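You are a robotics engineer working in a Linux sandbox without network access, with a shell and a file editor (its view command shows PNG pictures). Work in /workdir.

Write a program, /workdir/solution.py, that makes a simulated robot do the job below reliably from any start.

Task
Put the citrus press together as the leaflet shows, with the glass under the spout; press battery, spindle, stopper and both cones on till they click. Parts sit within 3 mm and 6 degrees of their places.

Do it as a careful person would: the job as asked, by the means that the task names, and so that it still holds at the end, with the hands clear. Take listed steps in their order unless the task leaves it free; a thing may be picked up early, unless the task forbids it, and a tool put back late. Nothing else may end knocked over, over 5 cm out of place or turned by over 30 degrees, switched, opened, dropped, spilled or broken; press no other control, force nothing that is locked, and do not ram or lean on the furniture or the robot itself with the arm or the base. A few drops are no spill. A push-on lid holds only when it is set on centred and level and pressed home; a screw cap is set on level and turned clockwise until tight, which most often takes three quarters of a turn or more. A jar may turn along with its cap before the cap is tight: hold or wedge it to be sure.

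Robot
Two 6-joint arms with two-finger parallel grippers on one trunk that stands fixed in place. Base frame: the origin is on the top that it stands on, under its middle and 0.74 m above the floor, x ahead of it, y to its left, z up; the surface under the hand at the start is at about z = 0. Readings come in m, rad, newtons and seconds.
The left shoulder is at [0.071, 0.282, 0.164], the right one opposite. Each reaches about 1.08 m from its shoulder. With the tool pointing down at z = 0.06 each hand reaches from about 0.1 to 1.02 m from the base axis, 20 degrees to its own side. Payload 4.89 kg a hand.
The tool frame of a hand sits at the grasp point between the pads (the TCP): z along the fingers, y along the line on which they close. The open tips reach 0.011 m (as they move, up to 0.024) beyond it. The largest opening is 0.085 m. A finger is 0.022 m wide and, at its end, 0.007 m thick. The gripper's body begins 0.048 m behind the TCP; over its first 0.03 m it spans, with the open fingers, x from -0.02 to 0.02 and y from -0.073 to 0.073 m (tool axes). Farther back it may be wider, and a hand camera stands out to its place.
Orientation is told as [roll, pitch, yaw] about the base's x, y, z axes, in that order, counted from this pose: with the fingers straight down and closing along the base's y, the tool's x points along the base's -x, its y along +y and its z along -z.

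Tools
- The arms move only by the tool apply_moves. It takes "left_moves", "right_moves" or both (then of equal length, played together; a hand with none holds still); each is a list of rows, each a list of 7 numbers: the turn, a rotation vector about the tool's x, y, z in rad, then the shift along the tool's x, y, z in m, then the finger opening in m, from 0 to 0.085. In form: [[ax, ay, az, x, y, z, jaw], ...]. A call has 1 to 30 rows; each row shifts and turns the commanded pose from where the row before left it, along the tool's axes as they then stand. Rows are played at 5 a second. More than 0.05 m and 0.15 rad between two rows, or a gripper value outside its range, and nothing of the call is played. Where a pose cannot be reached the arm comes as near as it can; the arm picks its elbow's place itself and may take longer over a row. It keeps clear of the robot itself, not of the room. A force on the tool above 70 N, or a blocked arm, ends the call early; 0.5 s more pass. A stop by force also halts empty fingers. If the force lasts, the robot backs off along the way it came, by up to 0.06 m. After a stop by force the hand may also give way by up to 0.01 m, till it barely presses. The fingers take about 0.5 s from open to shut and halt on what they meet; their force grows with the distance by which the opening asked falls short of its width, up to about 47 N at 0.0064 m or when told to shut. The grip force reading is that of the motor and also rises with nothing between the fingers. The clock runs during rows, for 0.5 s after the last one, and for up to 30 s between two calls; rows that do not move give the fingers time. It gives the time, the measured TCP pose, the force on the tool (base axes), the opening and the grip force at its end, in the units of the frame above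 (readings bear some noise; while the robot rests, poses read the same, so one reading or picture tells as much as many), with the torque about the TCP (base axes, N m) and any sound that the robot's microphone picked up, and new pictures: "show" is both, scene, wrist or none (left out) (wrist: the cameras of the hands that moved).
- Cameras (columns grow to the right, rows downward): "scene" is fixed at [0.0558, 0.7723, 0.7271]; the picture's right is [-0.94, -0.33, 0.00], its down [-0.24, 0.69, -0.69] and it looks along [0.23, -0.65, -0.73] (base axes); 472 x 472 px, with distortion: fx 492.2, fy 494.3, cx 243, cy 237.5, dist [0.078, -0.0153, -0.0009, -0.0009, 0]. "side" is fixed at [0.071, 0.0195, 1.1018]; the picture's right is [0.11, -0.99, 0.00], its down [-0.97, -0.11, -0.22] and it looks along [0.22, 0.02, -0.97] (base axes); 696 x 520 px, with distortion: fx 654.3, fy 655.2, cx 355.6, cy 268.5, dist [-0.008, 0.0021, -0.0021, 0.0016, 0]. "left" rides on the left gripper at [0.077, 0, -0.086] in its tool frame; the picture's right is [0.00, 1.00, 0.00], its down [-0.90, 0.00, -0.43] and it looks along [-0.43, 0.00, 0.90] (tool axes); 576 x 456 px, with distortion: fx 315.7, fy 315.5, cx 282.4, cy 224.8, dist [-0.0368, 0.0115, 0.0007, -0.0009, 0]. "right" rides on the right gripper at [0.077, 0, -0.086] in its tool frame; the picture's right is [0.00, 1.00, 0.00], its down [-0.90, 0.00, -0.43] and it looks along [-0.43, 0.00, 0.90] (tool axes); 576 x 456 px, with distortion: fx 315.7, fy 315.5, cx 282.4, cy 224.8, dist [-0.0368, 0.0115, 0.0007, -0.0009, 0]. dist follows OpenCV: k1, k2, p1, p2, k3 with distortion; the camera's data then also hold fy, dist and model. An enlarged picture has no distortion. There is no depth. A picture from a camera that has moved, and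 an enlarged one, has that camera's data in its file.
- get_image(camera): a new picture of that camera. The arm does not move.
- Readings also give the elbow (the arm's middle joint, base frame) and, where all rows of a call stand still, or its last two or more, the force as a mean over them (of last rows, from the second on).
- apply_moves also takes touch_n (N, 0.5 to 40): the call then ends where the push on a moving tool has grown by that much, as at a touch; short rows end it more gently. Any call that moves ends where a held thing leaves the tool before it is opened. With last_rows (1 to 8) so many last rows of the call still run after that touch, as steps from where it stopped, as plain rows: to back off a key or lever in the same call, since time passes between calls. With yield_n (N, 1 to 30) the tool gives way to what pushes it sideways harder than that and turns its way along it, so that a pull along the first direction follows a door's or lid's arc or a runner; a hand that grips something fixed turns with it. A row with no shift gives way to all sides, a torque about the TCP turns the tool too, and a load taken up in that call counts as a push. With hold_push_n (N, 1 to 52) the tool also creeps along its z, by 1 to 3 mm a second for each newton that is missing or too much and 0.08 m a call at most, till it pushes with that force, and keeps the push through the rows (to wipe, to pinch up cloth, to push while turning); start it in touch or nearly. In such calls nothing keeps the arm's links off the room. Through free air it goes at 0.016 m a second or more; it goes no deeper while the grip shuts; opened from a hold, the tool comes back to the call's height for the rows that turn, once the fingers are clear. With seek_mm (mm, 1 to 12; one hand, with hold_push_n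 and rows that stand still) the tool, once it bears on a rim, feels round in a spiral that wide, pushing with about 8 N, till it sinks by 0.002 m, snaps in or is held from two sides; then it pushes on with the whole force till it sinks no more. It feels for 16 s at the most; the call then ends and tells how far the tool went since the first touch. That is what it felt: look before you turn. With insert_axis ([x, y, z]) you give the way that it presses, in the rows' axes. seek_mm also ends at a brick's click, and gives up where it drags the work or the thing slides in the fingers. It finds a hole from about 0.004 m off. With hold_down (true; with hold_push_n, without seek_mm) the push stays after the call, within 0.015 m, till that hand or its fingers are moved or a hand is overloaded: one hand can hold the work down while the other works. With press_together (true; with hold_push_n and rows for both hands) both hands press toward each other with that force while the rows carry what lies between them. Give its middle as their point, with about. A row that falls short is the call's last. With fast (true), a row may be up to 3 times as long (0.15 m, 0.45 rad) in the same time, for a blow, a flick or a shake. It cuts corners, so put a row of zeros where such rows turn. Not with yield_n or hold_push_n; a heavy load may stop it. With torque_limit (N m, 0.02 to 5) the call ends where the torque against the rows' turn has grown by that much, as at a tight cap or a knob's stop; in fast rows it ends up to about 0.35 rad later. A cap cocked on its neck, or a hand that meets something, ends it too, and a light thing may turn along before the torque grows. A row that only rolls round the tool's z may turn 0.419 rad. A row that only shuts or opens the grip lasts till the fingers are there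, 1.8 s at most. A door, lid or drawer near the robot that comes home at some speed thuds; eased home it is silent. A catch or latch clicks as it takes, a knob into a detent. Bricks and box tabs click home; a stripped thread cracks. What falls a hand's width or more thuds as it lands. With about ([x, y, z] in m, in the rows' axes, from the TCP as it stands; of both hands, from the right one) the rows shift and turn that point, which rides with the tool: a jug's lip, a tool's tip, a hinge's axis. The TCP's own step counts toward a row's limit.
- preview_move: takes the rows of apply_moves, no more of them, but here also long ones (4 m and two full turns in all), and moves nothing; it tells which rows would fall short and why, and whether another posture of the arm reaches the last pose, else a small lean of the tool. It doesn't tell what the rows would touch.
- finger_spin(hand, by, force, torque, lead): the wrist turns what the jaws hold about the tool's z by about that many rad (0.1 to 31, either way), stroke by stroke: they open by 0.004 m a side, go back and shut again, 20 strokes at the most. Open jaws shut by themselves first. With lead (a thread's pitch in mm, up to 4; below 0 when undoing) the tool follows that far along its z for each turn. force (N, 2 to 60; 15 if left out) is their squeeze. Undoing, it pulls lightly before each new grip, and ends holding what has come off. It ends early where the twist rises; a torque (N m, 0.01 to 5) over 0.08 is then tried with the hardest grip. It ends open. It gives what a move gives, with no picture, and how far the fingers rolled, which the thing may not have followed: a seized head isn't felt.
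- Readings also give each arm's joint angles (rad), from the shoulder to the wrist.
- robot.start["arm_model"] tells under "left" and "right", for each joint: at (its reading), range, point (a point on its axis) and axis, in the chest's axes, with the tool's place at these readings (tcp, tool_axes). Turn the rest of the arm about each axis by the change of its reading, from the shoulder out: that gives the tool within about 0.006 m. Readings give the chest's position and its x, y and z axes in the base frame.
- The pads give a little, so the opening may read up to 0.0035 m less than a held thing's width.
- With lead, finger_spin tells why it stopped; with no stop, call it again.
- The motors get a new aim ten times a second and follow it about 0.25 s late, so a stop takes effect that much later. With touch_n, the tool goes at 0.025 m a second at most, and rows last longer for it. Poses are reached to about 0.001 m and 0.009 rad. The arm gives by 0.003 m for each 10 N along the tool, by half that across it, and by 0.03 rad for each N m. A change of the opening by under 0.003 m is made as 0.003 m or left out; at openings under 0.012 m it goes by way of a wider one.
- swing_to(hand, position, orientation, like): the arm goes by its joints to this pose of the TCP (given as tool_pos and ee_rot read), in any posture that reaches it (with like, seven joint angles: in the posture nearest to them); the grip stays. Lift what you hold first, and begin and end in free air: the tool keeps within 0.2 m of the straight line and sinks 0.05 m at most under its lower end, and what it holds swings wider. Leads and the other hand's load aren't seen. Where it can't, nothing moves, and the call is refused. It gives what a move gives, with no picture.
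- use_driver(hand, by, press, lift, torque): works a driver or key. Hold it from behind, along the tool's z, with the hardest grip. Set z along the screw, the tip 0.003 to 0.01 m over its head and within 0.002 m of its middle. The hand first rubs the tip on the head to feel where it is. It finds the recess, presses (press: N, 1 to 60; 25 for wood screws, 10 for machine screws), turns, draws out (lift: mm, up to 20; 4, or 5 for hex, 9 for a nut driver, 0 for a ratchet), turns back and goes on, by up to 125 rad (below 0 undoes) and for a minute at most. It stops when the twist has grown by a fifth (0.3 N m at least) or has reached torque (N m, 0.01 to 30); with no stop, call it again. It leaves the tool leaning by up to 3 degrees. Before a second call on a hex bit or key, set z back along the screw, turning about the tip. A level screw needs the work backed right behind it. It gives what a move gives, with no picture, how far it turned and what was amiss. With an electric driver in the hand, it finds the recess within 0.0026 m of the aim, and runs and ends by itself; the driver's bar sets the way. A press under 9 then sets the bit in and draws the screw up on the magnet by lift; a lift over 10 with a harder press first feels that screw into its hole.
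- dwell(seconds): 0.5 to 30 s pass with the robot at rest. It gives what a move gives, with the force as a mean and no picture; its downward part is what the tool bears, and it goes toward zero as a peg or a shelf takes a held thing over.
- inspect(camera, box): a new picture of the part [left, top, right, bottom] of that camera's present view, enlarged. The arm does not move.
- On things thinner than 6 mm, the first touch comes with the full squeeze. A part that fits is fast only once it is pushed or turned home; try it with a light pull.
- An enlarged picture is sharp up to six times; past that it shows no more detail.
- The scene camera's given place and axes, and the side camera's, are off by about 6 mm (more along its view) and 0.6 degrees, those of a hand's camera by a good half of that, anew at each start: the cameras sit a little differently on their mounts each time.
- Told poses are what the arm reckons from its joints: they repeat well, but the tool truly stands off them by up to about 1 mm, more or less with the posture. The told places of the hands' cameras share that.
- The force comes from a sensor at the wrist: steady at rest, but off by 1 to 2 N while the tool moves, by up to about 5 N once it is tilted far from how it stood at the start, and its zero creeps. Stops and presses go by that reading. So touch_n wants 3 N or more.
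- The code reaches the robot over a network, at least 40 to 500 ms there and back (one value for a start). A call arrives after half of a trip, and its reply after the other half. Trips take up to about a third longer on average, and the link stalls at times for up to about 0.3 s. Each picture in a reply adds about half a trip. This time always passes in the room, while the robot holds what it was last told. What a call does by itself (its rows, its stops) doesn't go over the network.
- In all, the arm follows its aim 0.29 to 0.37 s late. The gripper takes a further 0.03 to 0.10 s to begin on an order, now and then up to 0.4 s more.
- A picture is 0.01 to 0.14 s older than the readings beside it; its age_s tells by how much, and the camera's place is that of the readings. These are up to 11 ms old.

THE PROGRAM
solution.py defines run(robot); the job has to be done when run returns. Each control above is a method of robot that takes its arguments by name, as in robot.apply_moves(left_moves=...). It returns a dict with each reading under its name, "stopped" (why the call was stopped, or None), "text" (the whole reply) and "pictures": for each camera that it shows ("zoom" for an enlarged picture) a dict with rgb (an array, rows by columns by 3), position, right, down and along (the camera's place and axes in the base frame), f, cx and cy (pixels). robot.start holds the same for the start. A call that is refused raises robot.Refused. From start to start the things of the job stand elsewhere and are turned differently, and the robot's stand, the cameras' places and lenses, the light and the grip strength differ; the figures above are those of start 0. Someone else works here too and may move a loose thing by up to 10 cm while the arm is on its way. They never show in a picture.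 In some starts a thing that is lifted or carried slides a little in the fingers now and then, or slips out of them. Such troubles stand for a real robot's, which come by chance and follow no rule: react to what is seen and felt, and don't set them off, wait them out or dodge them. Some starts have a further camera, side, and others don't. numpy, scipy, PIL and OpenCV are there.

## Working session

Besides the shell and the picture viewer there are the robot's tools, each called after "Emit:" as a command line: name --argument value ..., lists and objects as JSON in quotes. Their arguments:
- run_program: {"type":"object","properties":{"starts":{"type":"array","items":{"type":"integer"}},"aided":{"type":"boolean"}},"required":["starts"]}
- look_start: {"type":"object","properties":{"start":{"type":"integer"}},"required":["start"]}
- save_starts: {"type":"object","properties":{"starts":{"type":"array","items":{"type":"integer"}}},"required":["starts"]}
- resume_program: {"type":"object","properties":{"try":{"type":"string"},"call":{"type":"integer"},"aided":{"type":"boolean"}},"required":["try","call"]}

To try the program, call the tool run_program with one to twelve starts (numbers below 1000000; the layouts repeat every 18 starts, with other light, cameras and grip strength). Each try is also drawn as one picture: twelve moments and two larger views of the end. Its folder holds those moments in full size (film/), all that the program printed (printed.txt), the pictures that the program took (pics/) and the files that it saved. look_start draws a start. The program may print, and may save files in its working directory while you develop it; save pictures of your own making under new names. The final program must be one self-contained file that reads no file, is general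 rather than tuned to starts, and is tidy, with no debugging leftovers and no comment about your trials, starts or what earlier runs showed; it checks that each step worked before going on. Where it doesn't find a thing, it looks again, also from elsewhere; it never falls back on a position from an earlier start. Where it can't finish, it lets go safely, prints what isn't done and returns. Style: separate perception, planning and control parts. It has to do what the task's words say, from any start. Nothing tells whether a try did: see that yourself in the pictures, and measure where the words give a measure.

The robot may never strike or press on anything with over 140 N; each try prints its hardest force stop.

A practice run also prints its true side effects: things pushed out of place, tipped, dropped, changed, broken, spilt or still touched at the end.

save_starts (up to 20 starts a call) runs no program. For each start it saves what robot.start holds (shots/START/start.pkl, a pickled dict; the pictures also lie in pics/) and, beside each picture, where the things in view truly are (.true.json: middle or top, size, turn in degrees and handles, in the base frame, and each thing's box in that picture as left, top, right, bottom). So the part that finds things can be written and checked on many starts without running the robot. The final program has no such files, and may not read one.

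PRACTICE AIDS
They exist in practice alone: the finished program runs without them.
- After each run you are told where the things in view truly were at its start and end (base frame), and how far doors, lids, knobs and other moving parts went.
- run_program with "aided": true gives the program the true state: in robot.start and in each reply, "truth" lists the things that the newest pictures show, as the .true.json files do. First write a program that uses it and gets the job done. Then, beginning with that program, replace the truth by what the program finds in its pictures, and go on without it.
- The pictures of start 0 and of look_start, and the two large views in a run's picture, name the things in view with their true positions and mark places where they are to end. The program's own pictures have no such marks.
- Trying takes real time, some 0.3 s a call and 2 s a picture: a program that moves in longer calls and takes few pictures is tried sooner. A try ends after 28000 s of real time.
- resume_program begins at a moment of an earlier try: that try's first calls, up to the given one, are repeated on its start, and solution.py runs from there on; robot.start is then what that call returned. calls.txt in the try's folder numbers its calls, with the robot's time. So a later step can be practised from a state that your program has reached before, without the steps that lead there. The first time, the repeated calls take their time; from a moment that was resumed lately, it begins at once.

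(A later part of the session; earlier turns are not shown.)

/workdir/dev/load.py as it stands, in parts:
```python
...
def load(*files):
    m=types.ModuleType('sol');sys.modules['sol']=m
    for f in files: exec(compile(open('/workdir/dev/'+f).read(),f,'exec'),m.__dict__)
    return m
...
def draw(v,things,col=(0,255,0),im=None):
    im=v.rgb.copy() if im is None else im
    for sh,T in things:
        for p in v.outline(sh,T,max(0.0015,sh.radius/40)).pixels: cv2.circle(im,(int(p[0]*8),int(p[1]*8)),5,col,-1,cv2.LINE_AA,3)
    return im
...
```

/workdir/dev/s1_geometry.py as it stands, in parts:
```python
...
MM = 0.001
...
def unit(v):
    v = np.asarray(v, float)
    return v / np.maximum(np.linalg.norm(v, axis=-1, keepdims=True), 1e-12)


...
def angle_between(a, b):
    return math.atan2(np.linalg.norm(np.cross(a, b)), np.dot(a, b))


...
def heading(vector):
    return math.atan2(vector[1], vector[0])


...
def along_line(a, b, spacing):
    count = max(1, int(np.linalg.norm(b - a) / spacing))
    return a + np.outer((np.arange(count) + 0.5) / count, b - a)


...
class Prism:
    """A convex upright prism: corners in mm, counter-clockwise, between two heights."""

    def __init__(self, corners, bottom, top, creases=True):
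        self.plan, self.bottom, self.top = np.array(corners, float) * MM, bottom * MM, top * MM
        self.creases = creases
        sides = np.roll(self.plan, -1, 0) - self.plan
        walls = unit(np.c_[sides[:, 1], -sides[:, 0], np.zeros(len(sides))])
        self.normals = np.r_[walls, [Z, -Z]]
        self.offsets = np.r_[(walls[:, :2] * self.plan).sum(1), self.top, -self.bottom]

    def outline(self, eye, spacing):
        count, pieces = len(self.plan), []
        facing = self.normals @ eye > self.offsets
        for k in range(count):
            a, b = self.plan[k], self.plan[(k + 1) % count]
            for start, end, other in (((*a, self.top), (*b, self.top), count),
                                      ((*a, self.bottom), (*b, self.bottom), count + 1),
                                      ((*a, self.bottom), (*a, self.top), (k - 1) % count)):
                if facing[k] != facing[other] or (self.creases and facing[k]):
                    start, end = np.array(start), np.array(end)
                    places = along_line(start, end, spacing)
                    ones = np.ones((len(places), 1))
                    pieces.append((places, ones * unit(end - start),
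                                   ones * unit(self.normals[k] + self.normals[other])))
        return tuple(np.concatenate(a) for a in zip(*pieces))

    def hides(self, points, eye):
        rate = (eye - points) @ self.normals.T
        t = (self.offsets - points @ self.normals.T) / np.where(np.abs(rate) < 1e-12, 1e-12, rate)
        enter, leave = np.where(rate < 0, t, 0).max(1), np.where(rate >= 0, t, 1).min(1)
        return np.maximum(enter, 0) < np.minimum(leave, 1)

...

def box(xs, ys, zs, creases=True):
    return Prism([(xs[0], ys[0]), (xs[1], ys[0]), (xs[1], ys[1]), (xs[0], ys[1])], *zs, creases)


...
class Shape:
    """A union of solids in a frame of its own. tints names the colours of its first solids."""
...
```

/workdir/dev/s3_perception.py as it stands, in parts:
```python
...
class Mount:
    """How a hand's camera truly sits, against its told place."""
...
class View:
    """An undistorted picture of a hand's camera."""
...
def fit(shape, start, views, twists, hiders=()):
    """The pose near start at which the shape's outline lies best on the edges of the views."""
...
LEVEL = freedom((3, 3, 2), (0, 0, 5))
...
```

```bash
cd /workdir && cat dev/s4_planning.py
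```

```text
# ======================================================================================
# Planning: what is where, free paths, grasps
# ======================================================================================

PARKED = np.array([0.0, -0.25, 1.15, 0.9, np.pi / 2, 0.0])
STAND = Shape(box((-115, 70), (-55, 55), (0, 130)), box((-75, 5), (-18, 18), (130, 300)),
              box((-120, -35), (-18, 18), (300, 480)), box((-175, -75), (-18, 18), (480, 720)),
              box((-270, -50), (-100, 100), (720, 950)))


class World:
    """What is known of the table: the press, the loose parts and whatever else is in the way."""

    def __init__(self):
        self.base = None
        self.loose = {}                 # name: pose in the robot's frame
        self.fitted = {}                # name: pose in the base's frame
        self.boards, self.sockets = [], []
        self.leaflet = None
        self.right_end, self.left_end, self.far_end = -0.58, 0.68, 0.68

    def press(self):
        """The base and what has been put on it, as shapes with their poses."""
        if self.base is None:
            return []
        return [(BASE, self.base)] + [(PART[n].shape, self.base @ p) for n, p in self.fitted.items()]

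    def fixtures(self):
        things = [(STAND, frame())] + [(BOARD, p) for p in self.boards] + [(SOCKET, p) for p in self.sockets]
        if self.leaflet is None:
            return things + [(Shape(box((440, 750), (-600, 600), (0, 270))), frame())]
        return things + [(LEAFLET, self.leaflet)]

    def grounded(self, part, pose):
        """A measured pose, moved up or down a little so that the part touches what it lies on."""
        points = apply(pose, part.shape.points)
        heights = points[:, 2].copy()
        for board in self.boards:
            heights -= BOARD_TOP * (polygon_distance(apply(inv(board), points)[:, :2], BOARD.solids[0].plan) < -MM)
        return shifted(pose, -np.clip(heights.min(), -3 * MM, 3 * MM) * Z)

    def obstacles(self, without=(), press=True):
        things = self.fixtures() + [(PART[n].shape, p) for n, p in self.loose.items() if n not in without]
        if self.base is None:
            return things + [(Shape(box((100, 500), (-600, 600), (0, 120))), frame())]
        return things + (self.press() if press else [])


def clearances(points, room, obstacles, most=0.03):
    """For each point, how much more than its room it has to the table and the obstacles, up to most."""
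    slack = np.minimum(points[:, 2] - room, most)
    low, high = points.min(0) - room.max() - most, points.max(0) + room.max() + most
    for shape, pose in obstacles:
        middle = apply(pose, shape.middle)
        if np.linalg.norm(middle - np.clip(middle, low, high)) < shape.radius:
            local = apply(inv(pose), points)
            near = np.flatnonzero(np.maximum(shape.low - local, local - shape.high).max(1) < room + most)
            if len(near):
                slack[near] = np.minimum(slack[near], shape.distance(local[near]) - room[near])
    return slack


@dataclass
class Load:
    """A part in a hand."""
    part: Part
    in_tool: np.ndarray


class Planner:
    def __init__(self, world, start):
        self.world = world
        self.chains = {hand: Chain(hand, start) for hand in HANDS}
        self.random = np.random.default_rng(0)

    def hand_slack(self, tools, opening, obstacles, load=None, most=0.03):
        """For each tool pose, the spare room of the gripper and its load; below zero they touch."""
        spheres = hand_spheres(opening)
        centres, room = spheres[:, :3], spheres[:, 3] + spheres[:, 4]
        if load is not None:
            centres = np.r_[centres, apply(load.in_tool, load.part.shape.points)]
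            room = np.r_[room, np.zeros(len(load.part.shape.points))]
        tools = np.reshape(tools, (-1, 4, 4))
        points = centres @ tools[:, :3, :3].transpose(0, 2, 1) + tools[:, None, :3, 3]
        slack = clearances(points.reshape(-1, 3), np.tile(room, len(tools)), obstacles, most)
        return slack.reshape(len(tools), -1).min(1)

    def body(self, hand, qs):
        """Coarse spheres round an arm and its gripper: centres, radii, links (4 is the gripper)."""
        centres, radii, links, tools = self.chains[hand].link_spheres(qs)
        gripper = np.array([(0, 0, -0.11, 0.05), (0.08, 0, -0.095, 0.03), (0, 0.04, -0.06, 0.04),
                            (0, -0.04, -0.06, 0.04), (0, 0.03, -0.005, 0.03), (0, -0.03, -0.005, 0.03)])
        carried = gripper[:, :3] @ tools[:, :3, :3].transpose(0, 2, 1) + tools[:, None, :3, 3]
        return np.concatenate([centres, carried], 1), np.r_[radii, gripper[:, 3]], np.r_[links, [4] * len(gripper)]

    def arm_slack(self, hand, qs, obstacles, other=PARKED):
        """For each posture, the spare room of the links: to things, walls, themselves and the other arm."""
        qs = np.atleast_2d(qs)
        valid = ~np.isnan(qs[:, 0])
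        result = np.full(len(qs), -1.0)
        if not valid.any():
            return result
        centres, radii, links = self.body(hand, qs[valid])
        count = len(centres)

        def apart(a, ra, b, rb):
            distances = np.linalg.norm(a[:, :, None] - b[:, None], axis=3) - ra[:, None] - rb
            return distances.reshape(count, -1).min(1)

        outer = (links > 0) & (links < 4)
        things = clearances(centres[:, outer].reshape(-1, 3), np.tile(radii[outer] + 0.008, count), obstacles)
        walls = np.minimum.reduce([centres[..., 1] - self.world.right_end, self.world.left_end - centres[..., 1],
                                   self.world.far_end - centres[..., 0]]) - radii
        theirs, their_radii, _ = self.body(other_hand(hand), other)
        result[valid] = np.minimum.reduce([
            things.reshape(count, -1).min(1), walls.min(1), apart(centres, radii, theirs, their_radii) - 0.025,
            apart(centres[:, links >= 2], radii[links >= 2], centres[:, links == 0], radii[links == 0]) - 0.012,
            apart(centres[:, links == 4], radii[links == 4], centres[:, links == 1], radii[links == 1]) - 0.012])
        return result

    def route(self, hand, start, goal, opening, load=None, other=PARKED):
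        """Postures to pass on a free way from start to goal, or None."""
        chain = self.chains[hand]
        obstacles = self.world.obstacles(without=[load.part.name] if load else [])

        def slack(qs):
            return np.minimum(self.hand_slack(chain.forward(qs), opening, obstacles, load) - 0.015,
                              self.arm_slack(hand, qs, obstacles, other))

        ends = chain.forward([start, goal])[:, :3, 3]
        tight = np.minimum(slack(np.array([start, goal])), 0) - 0.001

        def free(a, b):
            qs = np.linspace(a, b, 2 + int(np.abs(b - a) @ [30, 30, 22, 14, 10, 5]))
            away = np.linalg.norm(chain.forward(qs)[:, None, :3, 3] - ends, axis=2)
            allowed = np.minimum(tight * np.clip(1.5 - away / 0.12, 0, 1), 0).min(1)
            return bool((slack(qs) >= allowed).all())

        if free(start, goal):
            return [goal]
        lifted = [chain.inverse(shifted(pose, rise * Z))[0]
                  for rise in (0.06, 0.12, 0.2) for pose in chain.forward([start, goal])]
        middle = chain.forward((start + goal) / 2)[0]
        lifted += [chain.inverse(shifted(middle, rise * Z))[0] for rise in (0.08, 0.16)]
        strays = start + (goal - start) * self.random.random((60, 1)) + self.random.normal(0, 0.35, (60, 6))
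        vias = [q for q in lifted + [PARKED] + list(np.clip(strays, chain.low, chain.high))
                if not np.isnan(q[0]) and slack(q[None])[0] >= 0]
        vias.sort(key=lambda q: np.linalg.norm(q - start) + np.linalg.norm(q - goal))
        reached, leading = [], []
        for via in vias:
            from_start, to_goal = free(start, via), free(via, goal)
            if from_start and to_goal:
                return [via, goal]
            for first, second in ([(via, q) for q in leading[:3]] if from_start else
                                  [(q, via) for q in reached[:3]] if to_goal else []):
                if free(first, second):
                    return [first, second, goal]
            reached += [via] * from_start
            leading += [via] * to_goal
        return None

    def posture_slack(self, hand, tools, obstacles, other=PARKED):
        """Joint angles for tool poses, and the spare room of the links in each."""
        qs = self.chains[hand].inverse(tools)
        return qs, self.arm_slack(hand, qs, obstacles, other)

    def viewpoints(self, hand, now, shape, pose, count, distance, opening, hiders):
        """Free tool poses, near each other, from which the camera sees a shape from different sides."""
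        middle = apply(pose, shape.middle)
        tools = np.array([looking_at(middle, *np.radians([azimuth, elevation]), distance)
                          for azimuth in range(0, 360, 20) for elevation in (42, 55, 70, 85)])
        obstacles = self.world.obstacles()
        qs, slack = self.posture_slack(hand, tools, obstacles)
        free = np.flatnonzero((slack > 0.005) & (self.hand_slack(tools, opening, obstacles) > 0.018))
        eyes = (tools @ CAMERA_MOUNT)[:, :3, 3]
        points = apply(pose, shape.points[::7])
        hidden = np.zeros(len(tools))
        for other, at in hiders:
            if np.linalg.norm(apply(at, other.middle) - middle) < other.radius + 0.12:
                local = apply(inv(at), points)
                hidden[free] += [other.hides(local, apply(inv(at), eyes[k])).mean() for k in free]
        rays, chosen = unit(eyes - middle), []
        while len(chosen) < count and len(free):
            alike = np.max([rays[free] @ rays[k] for k in chosen] + [np.full(len(free), 0.6)], 0)
            costs = effort(now, qs[free]) + 8 * hidden[free] + 12 * alike + 2 * np.abs(rays[free, 2] - 0.8)
            chosen.append(free[costs.argmin()])
            now, free = qs[chosen[-1]], free[free != chosen[-1]]
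        return list(tools[chosen])


def effort(a, b):
    """How much of a move lies between postures."""
    return np.abs(b - a) @ [1.0, 1.0, 0.8, 0.5, 0.5, 0.3]


def other_hand(hand):
    return HANDS[1 - HANDS.index(hand)]


def looking_at(target, azimuth, elevation, distance):
    """The tool pose whose camera sees the target clear of the fingers, from this side and height."""
    along = -(math.cos(elevation) * (math.cos(azimuth) * X + math.sin(azimuth) * Y) + math.sin(elevation) * Z)
    right = math.sin(azimuth) * X - math.cos(azimuth) * Y
    axes = np.stack([right, np.cross(along, right), along], 1) @ rot([-0.22, 0, 0])
    return frame(target - distance * along, axes) @ inv(CAMERA_MOUNT)


APPROACH = 0.045                        # the straight run of the fingers to a part and away from it
LIFT = 0.06


@dataclass(frozen=True, eq=False)
class Grasps:
    """Grasps of a part from one direction that differ in how far the fingers reach."""
    grip: Grip
    tools: np.ndarray                   # the tool's poses in the part's frame
    costs: np.ndarray

    @property
    def lean(self):
        """0 for fingers straight down the part's axis, 1 for fingers across it."""
        return 1 + self.tools[0, 2, 2]


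@dataclass
class Transfer:
    """A way for one hand to take a part and bring it to its seat, or to a rest on the table."""
    cost: float
    hand: str
    grip: Grip
    opening: float
    pick: np.ndarray                    # tool poses
    place: np.ndarray
    rest: np.ndarray = None             # the part's pose there, unless it goes to its seat


@cache
def grasps_of(part):
    """The grasps of a part, up to its symmetry."""
    found = []
    for grip in part.grips:
        centre, half = (grip.low + grip.high) / 2, (grip.high - grip.low) / 2
        line = np.outer(np.linspace(-half, half, 40), Z)
        spheres = hand_spheres((grip.width + 4.5) * MM)
        for azimuth, side, pitch in product(grip.azimuths or (0,), (1, -1) if grip.wall else (0,), grip.pitches):
            y = rot(math.radians(azimuth) * Z) @ X
            z = rot(math.radians(pitch) * y) @ -Z
            deepest, options = half * abs(z[2]) + 8 * math.hypot(z[0], z[1]), []
            for depth in np.arange(deepest, -8, -1.0 - half / 20):
                contact = 2 * half * np.mean((line @ z < depth) & (np.abs(line @ np.cross(y, z)) < 11))
                tcp = (centre * Z + side * grip.wall * y + depth * z) * MM - tip_reach(grip.width * MM) * z
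                tool = frame(tcp, np.stack([np.cross(y, z), y, z], 1))
                room = part.shape.distance(apply(tool, spheres[:, :3])) - spheres[:, 3] - spheres[:, 4]
                if contact > min(half, 7) and room.min() > 0:
                    firmness = min(contact / min(2 * half, 16), 1)
                    options.append((tool, grip.cost + 4 * (1 - firmness) + 0.02 * (deepest - depth)))
            if options:
                found.append(Grasps(grip, *map(np.array, zip(*options))))
    return sorted(found, key=lambda grasps: grasps.costs.min() + 3 * grasps.lean)


def alike_poses(part, pose, step=15):
    """The poses in which a part looks as it does in this one."""
    if part.turns_over and pose[2, 2] < 0:
        pose = pose @ frame(part.height * Z, DOWN)
    if not part.symmetry:
        pose = pose @ frame(axes=rot(heading(pose[2, :3]) * Z))
    return pose @ np.array([frame(axes=rot(math.radians(angle) * Z))
                            for angle in range(0, 360, 360 // part.symmetry if part.symmetry else step)])


def way_in(part, base):
    """Offsets from its seat at which a part stops on its way in: high above, hovering, just clear."""
    outward = base[:3, :3] @ unit([*part.seat[:2], 0])
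    clear = (part.entry + 2) * MM
    high = max(clear + 0.045, 0.165 - part.seat[2] * MM if not outward.any() else 0.07)
    return high * Z + 0.025 * outward, (clear + 0.008) * Z + 0.004 * outward, clear * Z


def backed(tools, distance):
    return tools @ frame(-distance * Z)


def raised(tools, offset):
    return frame(offset) @ tools


class GraspPlanner:
    """Chooses the hand, the grasp and, where one grasp won't do, a rest for changing it."""

    def __init__(self, planner, part):
        self.planner, self.world, self.part = planner, planner.world, part
        self.obstacles = self.world.obstacles(without=[part.name])
        self.seatings = {}

    def rate(self, hand, tools, stops):
        """The cost of working at tool poses (depths, turns); infinite where something is in the way.

        stops: the poses passed, each as a shift, a distance back along the fingers and an opening.
        """
        costs = np.where(tools[..., 2, 2] < -0.3, 1.5 * (1 + tools[..., 2, 2]) + 6 * tools[..., 2, 1] ** 2, np.inf)
        for shift, back, _ in stops[:1] + stops[-2:]:
            live = np.flatnonzero(np.isfinite(costs[0]))
            if len(live):
                passed = raised(backed(tools[len(tools) // 2, live], back), shift)
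                qs, slack = self.planner.posture_slack(hand, passed, self.obstacles)
                strain = 0.3 * ramp(slack, 0.025, 0) + 0.04 * effort(PARKED, qs)
                costs[:, live] += np.where(slack < 0, np.inf, strain)
        room = np.full(costs.shape, 2 * MM)
        for shift, back, opening in stops:
            live = np.isfinite(costs) & (room >= 0)
            if live.any():
                passed = raised(backed(tools[live], back), shift)
                slack = self.planner.hand_slack(passed, opening, self.obstacles, most=2 * MM)
                room[live] = np.minimum(room[live], slack)
        return np.where(room < 0, np.inf, costs + 1.5 * ramp(room, 2 * MM, 0))

    def picks(self, hand, pose, grasps):
        """For each of the grasps: the cost of taking the part with it, the tool's pose, the opening."""
        tools, width = alike_poses(self.part, pose) @ grasps.tools[:, None], grasps.grip.width * MM
        best, rows = np.full(tools.shape[:2], np.inf), np.arange(len(tools))
        openings = np.zeros(tools.shape[:2])
        for play, extra in ((15 * MM, 0), (9 * MM, 0.7), (5 * MM, 2)):
            opening = min(width + play + (2 * MM if grasps.grip.wall else 0), JAW_MAX)
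            if best.min() > extra + 1.5:
                costs = extra + self.rate(hand, tools, [
                    (0 * Z, 0, width), (0 * Z, 0, opening), (0 * Z, 0.015, opening), (0.02 * Z, 0, width),
                    (0 * Z, APPROACH, opening), (LIFT * Z, 0, width)])
                openings[costs < best], best = opening, np.minimum(best, costs)
        turns = best.argmin(1)
        return grasps.costs + best[rows, turns], tools[rows, turns], openings[rows, turns]

    def places(self, hand, poses, grasps, offsets):
        """For each of the grasps: the cost of leaving the part in one of the poses, and the tool's pose."""
        tools, width, release = poses @ grasps.tools[:, None], grasps.grip.width * MM, grasps.grip.release
        costs = self.rate(hand, tools, [(0 * Z, 0, release), (-0.7 * MM * Z, 0, width), (0 * Z, 0.02, release),
                                        *[(offset, 0, width) for offset in offsets[::-1]], (0 * Z, APPROACH, release)])
        return costs.min(1), tools[np.arange(len(tools)), costs.argmin(1)]

    def seating(self, hand, grasps):
        if (hand, grasps) not in self.seatings:
            seats = alike_poses(self.part, seat_pose(self.part, self.world.base))
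            costs, tools = self.places(hand, seats, grasps, way_in(self.part, self.world.base))
            self.seatings[hand, grasps] = costs + (4 if self.part.clicks else 2) * grasps.lean, tools
        return self.seatings[hand, grasps]

    def to_seat(self, pose, hands=HANDS, limit=np.inf):
        """The best transfer straight to the part's seat that costs less than limit, or None."""
        best = None
        for grasps, hand in product(grasps_of(self.part), hands):
            if grasps.costs.min() + 2 * grasps.lean < limit and grasps.lean < 0.7:
                place_costs, places = self.seating(hand, grasps)
                if (grasps.costs + place_costs).min() < limit:
                    costs, picks, openings = self.picks(hand, pose, grasps)
                    k = (costs + place_costs).argmin()
                    if costs[k] + place_costs[k] < limit:
                        limit = costs[k] + place_costs[k]
                        best = Transfer(limit, hand, grasps.grip, openings[k], picks[k], places[k])
        return best

    def free_spots(self, near, count=3):
        """Level places with room all round, on a board or on the table."""
        places = grid((0.24, 0.46, -0.48, 0.48), 0.02).reshape(-1, 3)
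        room, radius = np.full(len(places), 0.11), self.part.shape.radius
        for shape, pose in self.obstacles:
            if shape is BOARD:
                edge = polygon_distance(apply(inv(pose), places)[:, :2], shape.solids[0].plan)
                places[edge < 0, 2] = BOARD_TOP
                room[np.abs(edge) < radius + 0.008] = 0
            else:
                outline = cv2.convexHull(np.float32(apply(pose, shape.points)[:, :2]))[:, 0]
                room = np.minimum(room, polygon_distance(places[:, :2], outline))
        merit = room - 0.08 * np.linalg.norm(places - near, axis=1) - 0.15 * np.abs(places[:, 0] - 0.34)
        spots = []
        for k in np.argsort(-merit):
            apart = all(np.linalg.norm(places[k] - spot) > 0.07 for spot in spots)
            if len(spots) < count and room[k] > radius + 0.012 and apart:
                spots.append(places[k])
        return spots

    def to_rest(self, takes, rest, limit):
        """The best transfer to a rest that costs less than limit, given the ways to take the part."""
        best = None
        for hand, grasps, costs, picks, openings in takes:
            if costs.min() < limit:
                place_costs, places = self.places(hand, alike_poses(self.part, rest), grasps, [LIFT * Z])
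                k = (costs + place_costs).argmin()
                if costs[k] + place_costs[k] < limit:
                    limit = costs[k] + place_costs[k]
                    best = Transfer(limit, hand, grasps.grip, openings[k], picks[k], places[k],
                                    places[k] @ inv(grasps.tools[k]))
        return best

    def by_a_rest(self, pose, hands, further):
        """The best transfer to a rest from which the part can go on, by further rests at most, or None."""
        takes = [(hand, grasps, *self.picks(hand, pose, grasps)) for grasps in grasps_of(self.part) for hand in hands]
        takes = sorted((take for take in takes if np.isfinite(take[2].min())), key=lambda take: take[2].min())
        best, limit = None, np.inf
        for spot in self.free_spots(pose[:3, 3]) if takes else ():
            for axes in rest_axes(self.part, self.part.stopovers, 45):
                rest = resting(self.part.shape, axes, spot, spot[2])
                onward = self.to_seat(rest, limit=limit - takes[0][2].min())
                leave = self.to_rest(takes, rest, limit - onward.cost if onward else np.inf) if onward or further else None
                if leave and not onward and not best:
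                    onward = self.by_a_rest(rest, HANDS, further - 1)
                if leave and onward:
                    best, limit = leave, leave.cost + onward.cost
                    best.cost = limit
            if best:
                return best
        return None

    def plan(self, pose, hands=HANDS):
        """The next transfer for the part as it lies now, or None."""
        level = self.world.grounded(self.part, pose)
        transfer = self.to_seat(level, hands) or self.by_a_rest(level, hands, 0) or self.by_a_rest(level, hands, 1)
        if transfer:
            transfer.pick = shifted(transfer.pick, pose[:3, 3] - level[:3, 3])
        return transfer
```

```bash
cd /workdir && cat dev/s5_control.py dev/s6_job.py dev/dev.py dev/vm.py dev/build.sh dev/load.py dev/data.py
```

```text
# ======================================================================================
# Control: one arm with its gripper and its camera
# ======================================================================================

class Setback(Exception):
    """A step didn't go as planned; it may be tried again."""


class Arm:
    ROW_SHIFT, ROW_TURN = 0.048, 0.145

    def __init__(self, robot, hand, chain):
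        self.robot, self.hand, self.chain = robot, hand, chain
        self.mount, self.lens = Mount(), robot.start["pictures"][hand]
        self.jaw, self.load = JAW_MAX, None
        self.heard_click = False
        self.note(robot.start)
        self.aim = self.pose

    def note(self, reply):
        self.reply = reply
        turn = Rotation.from_euler("xyz", reply[f"{self.hand}_ee_rot"]).as_matrix()
        self.pose = frame(reply[f"{self.hand}_tool_pos"], turn @ DOWN)
        self.joints = np.delete(np.array(reply[f"{self.hand}_joint angles"], float), 2)
        self.force = np.array(reply[f"{self.hand}_force"], float)
        self.opening = reply[f"{self.hand}_opening"]
        self.heard_click |= "click" in reply["text"].lower()
        return reply

    def play(self, poses, **options):
        """Command a run of tool poses, one a row. Returns why it was stopped, or None."""
        for first in range(0, len(poses), 30):
            rows = []
            for pose in poses[first:first + 30]:
                step = inv(self.aim) @ pose
                rows.append([*rotvec(step[:3, :3]).tolist(), *step[:3, 3].tolist(), float(self.jaw)])
                self.aim = pose
            reply = self.note(self.robot.apply_moves(**{f"{self.hand}_moves": rows}, **options))
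            trace(self, rows, options, reply)  # DEV
            distance, angle = gap(self.aim, self.pose)
            if reply["stopped"] or distance > 0.02 or angle > 0.1:
                self.aim = self.pose
                return reply["stopped"] or "the arm fell short"
        return None

    def line(self, goal, step=ROW_SHIFT, **options):
        distance, angle = gap(self.aim, goal)
        count = max(1, math.ceil(distance / step), math.ceil(angle / self.ROW_TURN))
        return self.play([between(self.aim, goal, (k + 1) / count) for k in range(count)], **options)

    def feel(self, goal, force=6.0, step=5 * MM):
        """Go straight to goal, slowly, and stop at a touch."""
        return self.line(goal, step, touch_n=force)

    def hone(self, goal):
        """Take out what the arm falls short of a pose in free air."""
        for _ in range(2):
            distance, angle = gap(goal, self.pose)
            if distance > 0.25 * MM or angle > 0.004:
                self.line(goal @ inv(self.pose) @ self.aim)

    def follow(self, postures, goal):
        """Go through postures by the joints and end at the tool pose goal."""
        corners = [self.joints, *postures]
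        fine = self.chain.forward(np.concatenate([np.linspace(a, b, 2 + int(np.abs(b - a).max() / 0.008))
                                                  for a, b in zip(corners, corners[1:])]))
        poses = [self.aim]
        for last, pose in zip(fine, [*fine[1:], goal]):
            distance, angle = gap(poses[-1], pose)
            if distance > self.ROW_SHIFT or angle > self.ROW_TURN:
                poses.append(last)
        return self.play(poses[1:] + [goal])

    def set_jaw(self, opening):
        self.jaw = min(max(opening, 0.0), JAW_MAX)
        return self.play([self.aim] * 2)

    def look(self, points=None):
        """A picture that just holds these points; without any, of all that the fingers leave open."""
        height, width = self.lens["rgb"].shape[:2]
        size = np.array([width, height], float)
        low, high = size * [0.16, 0], size * [0.83, 0.667]
        if points is not None:
            local = apply(inv(self.pose @ CAMERA_MOUNT), points)
            pixels = local[:, :2] / np.maximum(local[:, 2:], 0.02) * self.lens["f"] + [self.lens["cx"], self.lens["cy"]]
            low, high = np.clip(pixels.min(0) - 22, 0, size), np.clip(pixels.max(0) + 22, 0, size)
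        span = size * max(((high - low) / size).max(), 0.25)
        corner = np.clip((low + high - span) / 2, 0, size - span)
        reply = self.robot.inspect(camera=self.hand, box=[int(v) for v in (*corner, *(corner + span))])
        return View(reply["pictures"]["zoom"], self.mount, self.pose, self.opening)


# ======================================================================================
# The job
# ======================================================================================

# Where the left camera looks for an overview: y of the target, azimuth, elevation, distance.
STATIONS = ((0.26, 180, 85, 0.48), (0.26, 105, 73, 0.47), (0.26, 265, 62, 0.47), (0.26, 180, 106, 0.48),
            (0.0, 180, 80, 0.48), (0.0, 92, 60, 0.47))
SEARCH_ORDER = ("small cone", "large cone", "battery", "seal ring", "stopper", "collector", "sieve", "drip dish",
                "dust cover", "spindle", "glass")


def refit(shape, start, views, tight, loose, hiders=()):
    """Fit a shape that has most likely stayed near start, but may have moved."""
    near, far = (fit(shape, start, views, twists, hiders) for twists in (tight, loose))
    return fit(shape, far.pose, views, tight, hiders) if far.score > 1.12 * near.score + 0.01 else near


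class Job:
    def __init__(self, robot):
        self.world = World()
        self.planner = Planner(self.world, robot.start)
        self.arms = {hand: Arm(robot, hand, self.planner.chains[hand]) for hand in HANDS}

    # ---- getting about

    def go(self, arm, goal):
        other = self.arms[other_hand(arm.hand)]
        posture = arm.chain.inverse(goal)[0]
        route = None if np.isnan(posture[0]) else self.planner.route(
            arm.hand, arm.joints, posture, arm.opening, arm.load, other.joints)
        if route is None:
            raise Setback("no free way for the arm")
        stop = arm.follow(route, goal)
        if stop:
            raise Setback(stop)

    def park(self, arm):
        if effort(arm.joints, PARKED) > 0.1:
            self.go(arm, arm.chain.forward(PARKED)[0])

    def take_turn(self, hand):
        self.park(self.arms[other_hand(hand)])
        return self.arms[hand]

    # ---- finding things

    def overview(self, hand):
        arm, side, views = self.take_turn(hand), 1 if hand == "left" else -1, []
        for y, azimuth, elevation, distance in STATIONS:
            target = np.array([0.32, y if side > 0 or not y else -y - 0.07, 0])
            self.go(arm, looking_at(target, side * math.radians(azimuth), math.radians(elevation), distance))
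            views.append(arm.look())
        return views

    def known(self, without=()):
        """What has been found and may hide things, as shapes with their poses."""
        return [thing for thing in self.world.obstacles(without) if thing[0] is not BOARD and thing[0] is not STAND]

    def survey(self):
        world, views = self.world, []
        for arm in self.arms.values():
            arm.line(shifted(arm.pose, 0.1 * Z))
        for arm in self.arms.values():
            arm.follow([PARKED], arm.chain.forward(PARKED)[0])
        for hand in HANDS:
            own = self.overview(hand)
            self.arms[hand].mount.calibrate(own)
            views += own
        keep(views, "survey")  # DEV
        world.base = find_base(views).pose
        world.boards = find_boards(views, world.press())
        world.leaflet = find_leaflet(views, world.press())
        world.right_end = min([world.right_end] + [board[1, 3] - 0.36 for board in world.boards])
        for name in SEARCH_ORDER:
            if name == "spindle":
                world.sockets = find_sockets(views, self.known(), world.boards)
            found = find_part(PART[name], views, self.known())
            world.loose[name] = found.pose
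            log(name, found.score, where(found.pose))  # DEV

    def examine(self, arm, shape, pose, hiders, count=2):
        """Close pictures of a shape from different sides."""
        views = []
        for tool in self.planner.viewpoints(arm.hand, arm.joints, shape, pose, count, 0.19 + shape.radius / 2,
                                            arm.opening, hiders):
            self.go(arm, tool)
            views.append(arm.look(apply(pose, shape.points)))
        return views

    # ---- taking a part

    def pick(self, part):
        """Take a loose part with the grasp that gets it on best. Returns the arm and the transfer."""
        world, hiders = self.world, self.known(without=[part.name])
        transfer = GraspPlanner(self.planner, part).plan(world.loose[part.name])
        if transfer is None:
            raise Setback("no way to take it")
        arm = self.take_turn(transfer.hand)
        arm.jaw = JAW_MAX
        views = self.examine(arm, part.shape, world.loose[part.name], hiders)
        found = settle(part, world.loose[part.name], views, hiders)
        log("close look", found.score, where(found.pose), change(world.loose[part.name], found.pose))  # DEV
        snap(views, [(part.shape, found.pose)], part.name + " look")  # DEV
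        if found.score < SURE:
            raise Setback("it isn't where it was")
        world.loose[part.name] = pose = found.pose
        transfer = GraspPlanner(self.planner, part).plan(pose, [arm.hand])
        if transfer is None:
            raise Setback("no way to take it")
        log("plan", show_transfer(transfer))  # DEV
        arm.jaw = transfer.opening
        self.go(arm, backed(transfer.pick, APPROACH))
        view = arm.look(apply(pose, part.shape.points))
        check = fit(part.shape, pose, [view], freedom((1, 1, 0.3), (0, 0, 1)), hiders)
        log("pre-grasp", check.score, change(pose, check.pose))  # DEV
        snap([view], [(part.shape, check.pose)], part.name + " pre")  # DEV
        if check.score < 0.6 * SURE:
            raise Setback("it isn't where it was")
        grasp = check.pose @ inv(pose) @ transfer.pick
        stop = arm.feel(grasp)
        if stop and gap(arm.pose, grasp)[0] > 3 * MM:
            arm.line(backed(grasp, APPROACH))
            raise Setback("the fingers met something")
        width = transfer.grip.width * MM
        arm.set_jaw(width - transfer.grip.squeeze * MM)
        in_tool = inv(arm.pose) @ check.pose
        arm.load = Load(part, shifted(in_tool, (inv(transfer.pick) @ pose - in_tool)[1, 3] * Y))
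        del world.loose[part.name]
        stop = arm.line(shifted(arm.aim, LIFT * Z), 0.012)
        if stop:
            raise Setback(stop)
        return arm, transfer

    def look_at_load(self, arm, view):
        """Measure anew how the part lies in the fingers."""
        load, axes = arm.load, view.tool[:3, :3]
        found = refit(load.part.shape, view.tool @ load.in_tool, [view], freedom((1, 0.6, 0.7), (1, 2, 1), axes),
                      freedom((5, 1, 5), (3, 10, 4), axes))
        log("in hand", found.score, found.count, change(load.in_tool, inv(view.tool) @ found.pose))  # DEV
        if found.score < 0.6 * SURE:
            raise Setback("it isn't in the hand")
        load.in_tool = inv(view.tool) @ found.pose

    # ---- putting it on

    def seat_seen(self, part, views, hiders):
        """The part's seat, from the part that takes it as the views show that."""
        world = self.world
        fitted = [(PART[name].shape, world.base @ pose) for name, pose in world.fitted.items()]
        found = refit(BASE, world.base, views, freedom((1.5, 1.5, 1), (0, 0, 0.7)), freedom((6, 6, 1), (0, 0, 4)),
                      fitted + hiders)
        log("base", found.score, found.count, change(world.base, found.pose))  # DEV
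        world.base = found.pose
        if part.onto == "base":
            return seat_pose(part, world.base)
        taker = PART[part.onto]
        others = [thing for thing in world.press() if thing[0] is not taker.shape]
        found = fit(taker.shape, world.base @ world.fitted[taker.name], views, freedom((1, 1, 0.5), (0, 0, 1)),
                    others + hiders)
        log(taker.name, found.score, found.count, change(world.base @ world.fitted[taker.name], found.pose))  # DEV
        return found.pose @ frame((np.array(part.seat) - taker.seat) * MM)

    def tool_for(self, arm, seat):
        """The tool pose, turned least from the present one, that has the held part in its seat."""
        part, in_tool = arm.load.part, arm.load.in_tool
        held = arm.pose @ in_tool
        if part.turns_over and held[2, 2] < 0:
            held = held @ frame(part.height * Z, DOWN)
        if part.symmetry:
            goal = min(alike_poses(part, seat), key=lambda pose: gap(pose, held)[1])
        else:
            goal = frame(seat[:3, 3], rot(turn_between(held[:3, 2], seat[:3, 2])) @ held[:3, :3])
        return goal @ inv(held) @ arm.pose

    def insert(self, arm, transfer):
        part, views = arm.load.part, []
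        high, hover, clear = way_in(part, self.world.base)
        self.go(arm, raised(transfer.place, high))
        for offset in (hover, clear):
            held = apply(arm.pose @ arm.load.in_tool, part.shape.points)
            near = apply(seat_pose(part, self.world.base), part.shape.points * [1, 1, 0])
            views.append(arm.look(np.r_[held, near, apply(self.world.base, BASE.solids[2].corners())]))
            self.look_at_load(arm, views[-1])
            loads = [(part.shape, view.tool @ arm.load.in_tool) for view in views]
            seat = self.seat_seen(part, views, loads)
            snap(views[-1:], self.world.press() + loads[-1:], part.name + " hover")  # DEV
            goal = self.tool_for(arm, seat)
            if arm.feel(raised(goal, offset)):
                raise Setback("it met something on its way in")
        arm.hone(raised(goal, clear))
        arm.heard_click = False
        stop = arm.feel(shifted(arm.aim, -clear - 8 * MM * Z), 6, 3 * MM)
        log("touch", stop, "at", (arm.pose - goal)[:3, 3] / MM, "force", arm.force)  # DEV
        if part.clicks:
            for force in (12, 20, 30, 42, 52):
                if not arm.heard_click:
                    arm.feel(shifted(arm.aim, -0.02 * Z), max(3, min(40, force - arm.force[2])), 2 * MM)
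                    log("press", force, "at", (arm.pose - goal)[:3, 3] / MM, "force", arm.force, arm.heard_click)  # DEV
        arm.line(shifted(arm.aim, max(arm.force[2] - 2, 0) * 0.25 * MM * Z))
        self.let_go(arm, transfer)
        self.world.fitted[part.name] = inv(self.world.base) @ seat

    def let_go(self, arm, transfer):
        arm.set_jaw(transfer.grip.release)
        arm.load = None
        arm.line(backed(arm.aim, APPROACH), 0.012)

    def put_down(self, arm, transfer):
        part = arm.load.part
        self.go(arm, raised(transfer.place, LIFT * Z))
        view = arm.look(apply(arm.pose @ arm.load.in_tool, part.shape.points))
        self.look_at_load(arm, view)
        snap([view], [(part.shape, view.tool @ arm.load.in_tool)], part.name + " held")  # DEV
        goal = self.tool_for(arm, transfer.rest)
        arm.line(raised(goal, 0.012 * Z), 0.015)
        stop = arm.feel(raised(goal, -5 * MM * Z), 4, 2 * MM)
        log("down", stop, "at", (arm.pose - goal)[:3, 3] / MM, "force", arm.force)  # DEV
        self.world.loose[part.name] = arm.pose @ arm.load.in_tool
        self.let_go(arm, transfer)

    def verify(self, arm, part):
        world = self.world
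        others = [thing for thing in self.known() if thing[0] is not part.shape]
        pose = world.base @ world.fitted[part.name]
        views = self.examine(arm, part.shape, pose, others)
        found = refit(part.shape, pose, views, freedom((1, 1, 2), (1, 1, 2)), freedom((4, 4, 6), (7, 7, 5)), others)
        world.fitted[part.name] = inv(world.base) @ found.pose
        log("seated", found.score, where(world.fitted[part.name]))  # DEV
        snap(views, [(part.shape, found.pose)], part.name + " seated")  # DEV

    def assemble(self, part):
        log("=====", part.name)  # DEV
        while part.name not in self.world.fitted:
            arm, transfer = self.pick(part)
            if transfer.rest is None:
                self.insert(arm, transfer)
                self.verify(arm, part)
            else:
                self.put_down(arm, transfer)


def run(robot):
    job = Job(robot)
    try:
        job.survey()
        for part in PARTS:
            job.assemble(part)
    except Setback as setback:
        print("Not done:", setback)
    finish_dev(job)  # DEV


import pickle, time as _time
np.set_printoptions(precision=2, suppress=True, linewidth=170)
_LOG = open("log.txt", "w", buffering=1); _TR = open("trace.txt", "w", buffering=1); _N = [0, 0, 0.0]; _KEPT = []; _T0 = _time.time()
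def log(*a):
    print("%4d %5.0f" % (_N[1], _N[2]), *["%.2f" % x if isinstance(x, (float, np.floating)) else x for x in a], file=_LOG)
def trace(arm, rows, options, reply):
    _N[1] += 1; _N[2] = reply["time"]
    extra = {k: v for k, v in reply.items() if not k.startswith(("left_", "right_", "chest")) and k not in ("text", "pictures", "time") and v is not None}
    print(_N[1], arm.hand, len(rows), options, "jaw %.1f open %.1f grip %.0f" % (arm.jaw / MM, arm.opening / MM, reply[arm.hand + "_grip_force"]),
          "pos", arm.pose[:3, 3] / MM, "err", (arm.pose - arm.aim)[:3, 3] / MM, "F", arm.force, extra or "", file=_TR)
def where(p): return "%s tilt %.1f yaw %.1f" % (p[:3, 3] / MM, np.degrees(angle_between(p[:3, 2], Z)), np.degrees(heading(p[:3, 0])))
def change(a, b): return "d%s r%s" % (((b - a)[:3, 3] / MM).round(1), np.degrees(rotvec(b[:3, :3] @ a[:3, :3].T)).round(1))
def show_transfer(t): return "%s %.1f w%d open %.0f tilt %.0f/%.0f %s" % (t.hand, t.cost, t.grip.width, t.opening / MM, np.degrees(np.arccos(min(1, -t.pick[2, 2]))), np.degrees(np.arccos(min(1, -t.place[2, 2]))), "seat" if t.rest is None else "rest " + where(t.rest))
def keep(views, label, things=()):
    _KEPT.append(dict(label=label, things=[(next((p.name for p in PARTS if p.shape is s), "base" if s is BASE else "?"), T) for s, T in things],
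                      views=[dict(png=cv2.imencode(".png", v.rgb)[1], f=v.focal, c=v.centre, told=v.told, corr=v.mount.correction, tool=v.tool, opening=v.opening) for v in views]))
def snap(views, things, label):
    keep(views, label, things)
    for v in views:
        im = v.rgb.copy(); im[v.open_area == 0] = im[v.open_area == 0] * 0.8 + [30, 0, 30]
        for sh, T in things:
            for p in v.outline(sh, T, max(0.0012, sh.radius / 35), [t for t in things if t[0] is not sh]).pixels:
                cv2.circle(im, (int(p[0] * 8), int(p[1] * 8)), 6, (0, 255, 0), -1, cv2.LINE_AA, 3)
        _N[0] += 1; cv2.imwrite("v%03d_%s.jpg" % (_N[0], label.replace(" ", "_")), im[::-1, ::-1, ::-1])
def finish_dev(job):
    log("real time", _time.time() - _T0); pickle.dump(_KEPT, open("kept.pkl", "wb"))
# vm.py RUN first last | RUN n n n ... : montage of debug pictures
import sys,glob,os
from PIL import Image,ImageDraw
import numpy as np
d=glob.glob(f'/workdir/runs/*{sys.argv[1]}*')[-1];fs=sorted(glob.glob(d+'/v*.jpg'));sel=[]
for a in sys.argv[2:]:
    if a[0].isdigit():
        lo,hi=(a.split('-')*2)[:2];sel+=[f for f in fs if int(lo)<=int(os.path.basename(f)[1:4])<=int(hi)]
    else: sel+=[f for f in fs if a in os.path.basename(f)]
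n=len(sel);cols=min(n,2) if n<=4 else 3 if n<=9 else 4 if n<=16 else 5;w=576 if cols<3 else 1500//cols;h=w*456//576
M=Image.new('RGB',(w*cols,h*((n+cols-1)//cols)))
for k,f in enumerate(sel):
    a=np.asarray(Image.open(f))/255.;im=Image.fromarray((255*a**0.8).astype(np.uint8));im.thumbnail((w,h));ImageDraw.Draw(im).text((3,3),os.path.basename(f)[:-4],fill=(255,255,0));M.paste(im,(k%cols*w,k//cols*h))
M.save('/tmp/m.png')
#!/bin/bash
# build.sh [extra files]: concatenates the sections; with FINAL=1 strips the DEV lines
cd /workdir/dev
if [ -n "$FINAL" ]; then cat s[1-9]*_*.py | grep -v '# DEV$' > ../solution.py; else cat s[1-9]*_*.py "$@" > ../solution.py; fi
python3 -m py_compile ../solution.py && wc -l ../solution.py; rm -rf ../__pycache__
import sys,types,pickle,time
def load(*files):
    m=types.ModuleType('sol');sys.modules['sol']=m
    for f in files: exec(compile(open('/workdir/dev/'+f).read(),f,'exec'),m.__dict__)
    return m
import glob,os
M=load(*[os.path.basename(f) for f in sorted(glob.glob('/workdir/dev/s[1-9]*_*.py'))])
globals().update({k:v for k,v in M.__dict__.items() if not k.startswith('__')})
from data import *
np.set_printoptions(precision=2,suppress=True,linewidth=170)
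def survey_views(s,cache=True):
    mounts={h:Mount() for h in HANDS};V=[]
    for d in survey(s): v=View(d['p'],mounts[d['h']],d['T'],d['jaw']);v.h=d['h'];V.append(v)
    f=f'/tmp/cal{s}.pkl'
    if cache and os.path.exists(f):
        for h,c in pickle.load(open(f,'rb')).items(): mounts[h].correction=c
    else:
        for h in HANDS: mounts[h].calibrate([v for v in V if v.h==h])
        pickle.dump({h:mounts[h].correction for h in HANDS},open(f,'wb'))
    return V
def draw(v,things,col=(0,255,0),im=None):
    im=v.rgb.copy() if im is None else im
    for sh,T in things:
        for p in v.outline(sh,T,max(0.0015,sh.radius/40)).pixels: cv2.circle(im,(int(p[0]*8),int(p[1]*8)),5,col,-1,cv2.LINE_AA,3)
    return im
ORDER=['small cone','large cone','battery','seal ring','stopper','collector','sieve','drip dish','dust cover','S','spindle','glass']
def survey_world(s,fresh=False):
    f=f'/tmp/world{s}.pkl'
    w=World()
    if os.path.exists(f) and not fresh: w.__dict__.update(pickle.load(open(f,'rb')));return w
    V=survey_views(s);w.base=find_base(V).pose
    known=w.press();w.boards=find_boards(V,known);w.leaflet=find_leaflet(V,known);known.append((LEAFLET,w.leaflet))
    for n in ORDER:
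        if n=='S': w.sockets=find_sockets(V,known,w.boards);known+=[(SOCKET,p) for p in w.sockets];continue
        w.loose[n]=find_part(PART[n],V,known).pose;known.append((PART[n].shape,w.loose[n]))
    w.right_end=min(-0.58,min(b[1,3] for b in w.boards)-0.36)
    pickle.dump(w.__dict__,open(f,'wb'));return w
def start_of(s): return pickle.load(open(f'/workdir/shots/{s%18}/start.pkl','rb'))
import pickle,glob,json,numpy as np
NAMES={'citrus press base':'base','drip dish':'drip dish','juice glass':'glass','seal ring':'seal ring','juice collector':'collector','pulp sieve':'sieve','dust cover':'dust cover','battery':'battery','drive spindle':'spindle','spout stopper':'stopper','small cone':'small cone','large cone':'large cone','citrus press leaflet':'leaflet'}
def survey(s): return pickle.load(open(glob.glob(f'/workdir/runs/00[45]_start{s}/survey.pkl')[0],'rb'))
def truth(s):
    T={}
    for f in glob.glob(f'/workdir/shots/{s%18}/pics/000_*.true.json'):
        for t in json.load(open(f))['things']:
            T[NAMES.get(t['name']) or ('lboard' if t['centre'][1]>0 else 'rboard')]=t
    return T
```

```bash
cd /workdir && ls runs/007_start29 runs/007_start29/pics | head -60; python3 dev/vm.py 007 1-9; python3 -c "
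import json,glob
for f in glob.glob('shots/11/pics/000_*.true.json')[:2]:
    for t in json.load(open(f))['things']:
        if t['name']=='battery': print(t)
"
```

```text
runs/007_start29:
calls.txt
film
film.png
kept.pkl
log.txt
pics
printed.txt
solution.py
trace.txt
v001_battery_look.jpg
v002_battery_look.jpg

runs/007_start29/pics:
000_left.json
000_left.png
000_right.json
000_right.png
000_scene.json
000_scene.png
000_side.json
000_side.png
007_zoom.json
007_zoom.png
010_zoom.json
010_zoom.png
013_zoom.json
013_zoom.png
015_zoom.json
015_zoom.png
018_zoom.json
018_zoom.png
020_zoom.json
020_zoom.png
024_zoom.json
024_zoom.png
027_zoom.json
027_zoom.png
030_zoom.json
030_zoom.png
032_zoom.json
032_zoom.png
035_zoom.json
035_zoom.png
037_zoom.json
037_zoom.png
040_zoom.json
040_zoom.png
043_zoom.json
043_zoom.png
{'name': 'battery', 'centre': [0.27, -0.489, 0.04], 'size': [0.02, 0.04, 0.064], 'yaw': -90.0, 'tilt': 0, 'foot_top_z': [0.008, 0.072], 'box': [583, 296, 609, 326]}
{'name': 'battery', 'centre': [0.27, -0.489, 0.04], 'size': [0.02, 0.04, 0.064], 'yaw': -90.0, 'tilt': 0, 'foot_top_z': [0.008, 0.072], 'box': [354, 75, 377, 107]}
```

View /tmp/m.png

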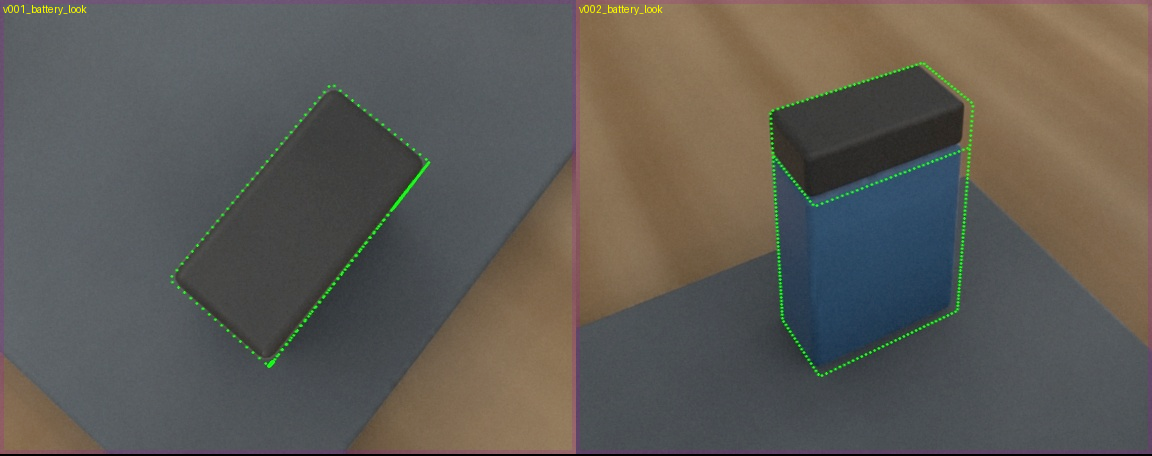

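```bash
cd /workdir/dev && python3 - <<'E'
s=open('s1_geometry.py').read()
s=s.replace('''    """A convex upright prism: corners in mm, counter-clockwise, between two heights."""

    def __init__(self, corners, bottom, top, creases=True):
        self.plan, self.bottom, self.top = np.array(corners, float) * MM, bottom * MM, top * MM
        self.creases = creases
''','''    """A convex upright prism: corners in mm, counter-clockwise, between two heights.

    rounding: the radius of its edges, by which its silhouette draws in.
    """

    def __init__(self, corners, bottom, top, creases=True, rounding=0.0):
        self.plan, self.bottom, self.top = np.array(corners, float) * MM, bottom * MM, top * MM
        self.creases, self.rounding = creases, rounding * MM
''')
s=s.replace('''                    places = along_line(start, end, spacing)
                    ones = np.ones((len(places), 1))
                    pieces.append((places, ones * unit(end - start),
                                   ones * unit(self.normals[k] + self.normals[other])))
        return tuple(np.concatenate(a) for a in zip(*pieces))
''','''                    places = along_line(start, end, spacing)
                    ones = np.ones((len(places), 1))
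                    pieces.append((places, ones * unit(end - start), ones * (self.normals[k] + self.normals[other])))
        places, tangents, corners = (np.concatenate(a) for a in zip(*pieces))
        outward = unit(np.cross(tangents, places - eye))
        outward *= np.sign((outward * corners).sum(1, keepdims=True))
        return places + self.rounding * (outward - corners), tangents, unit(corners)
''')
s=s.replace('''        t = (self.offsets - points @ self.normals.T) / np.where(np.abs(rate) < 1e-12, 1e-12, rate)
''','''        t = (self.offsets - self.rounding / 3 - points @ self.normals.T) / np.where(np.abs(rate) < 1e-12, 1e-12, rate)
''')
s=s.replace('''def box(xs, ys, zs, creases=True):
    return Prism([(xs[0], ys[0]), (xs[1], ys[0]), (xs[1], ys[1]), (xs[0], ys[1])], *zs, creases)''','''def box(xs, ys, zs, **more):
    return Prism([(xs[0], ys[0]), (xs[1], ys[0]), (xs[1], ys[1]), (xs[0], ys[1])], *zs, **more)''')
open('s1_geometry.py','w').write(s)
E
cat >> load.py <<'E'
def kept(run):
    K=pickle.load(open(glob.glob(f'/workdir/runs/*{run}*/kept.pkl')[-1],'rb'))
    for k in K:
        V=[]
        for d in k['views']:
            m=Mount();m.correction=d['corr'];t=d['told']
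            V.append(View(dict(rgb=cv2.imdecode(d['png'],1),f=d['f'],cx=d['c'][0],cy=d['c'][1],right=t[:3,0],down=t[:3,1],along=t[:3,2],position=t[:3,3]),m,d['tool'],d['opening']))
        k['views']=V
    return K
def where(p): return "%s tilt %.1f yaw %.1f" % (p[:3, 3] / MM, np.degrees(angle_between(p[:3, 2], Z)), np.degrees(heading(p[:3, 0])))
def show(ims,cols=2,f='/tmp/m.png'):
    ims=[i[::-1,::-1] for i in ims]
    while len(ims)%cols: ims.append(0*ims[0])
    cv2.imwrite(f,np.vstack([np.hstack(ims[i:i+cols]) for i in range(0,len(ims),cols)])[...,::-1])
E
cat > /tmp/a.py <<'E'
from load import *
k=kept('007')[1];V=k['views'];T=k['things'][0][1].copy();T[:3,3]=[.2696,-.4876,.008]
for r in (0,1,1.5,2,2.5,3):
  for cap in (52,53,54):
    sh=Shape(box((-10, 10), (-20, 20), (0, cap), creases=False,rounding=r),box((-10, 10), (-20, 20), (cap, 64), creases=False,rounding=r), tints=("blue", "dark"))
    f=fit(sh,T,V,LEVEL);print(r,cap,'%.2f'%f.score,where(f.pose))
sh=Shape(box((-10, 10), (-20, 20), (0, 52), creases=False,rounding=2),box((-10, 10), (-20, 20), (52, 64), creases=False,rounding=2), tints=("blue", "dark"))
f=fit(sh,T,V,LEVEL);show([draw(v,[(sh,f.pose)]) for v in V])
E
PYTHONPATH=. python3 /tmp/a.py
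```

```text
Traceback (most recent call last):
  File "/tmp/a.py", line 1, in <module>
    from load import *
  File "/workdir/dev/load.py", line 7, in <module>
    M=load(*[os.path.basename(f) for f in sorted(glob.glob('/workdir/dev/s[1-9]*_*.py'))])
  File "/workdir/dev/load.py", line 4, in load
    for f in files: exec(compile(open('/workdir/dev/'+f).read(),f,'exec'),m.__dict__)
                    ~~~~^^^^^^^^^^^^^^^^^^^^^^^^^^^^^^^^^^^^^^^^^^^^^^^^^^^^^^^^^^^^^
  File "s1_geometry.py", line 6, in <module>
    import cv2
ModuleNotFoundError: No module named 'cv2'
```

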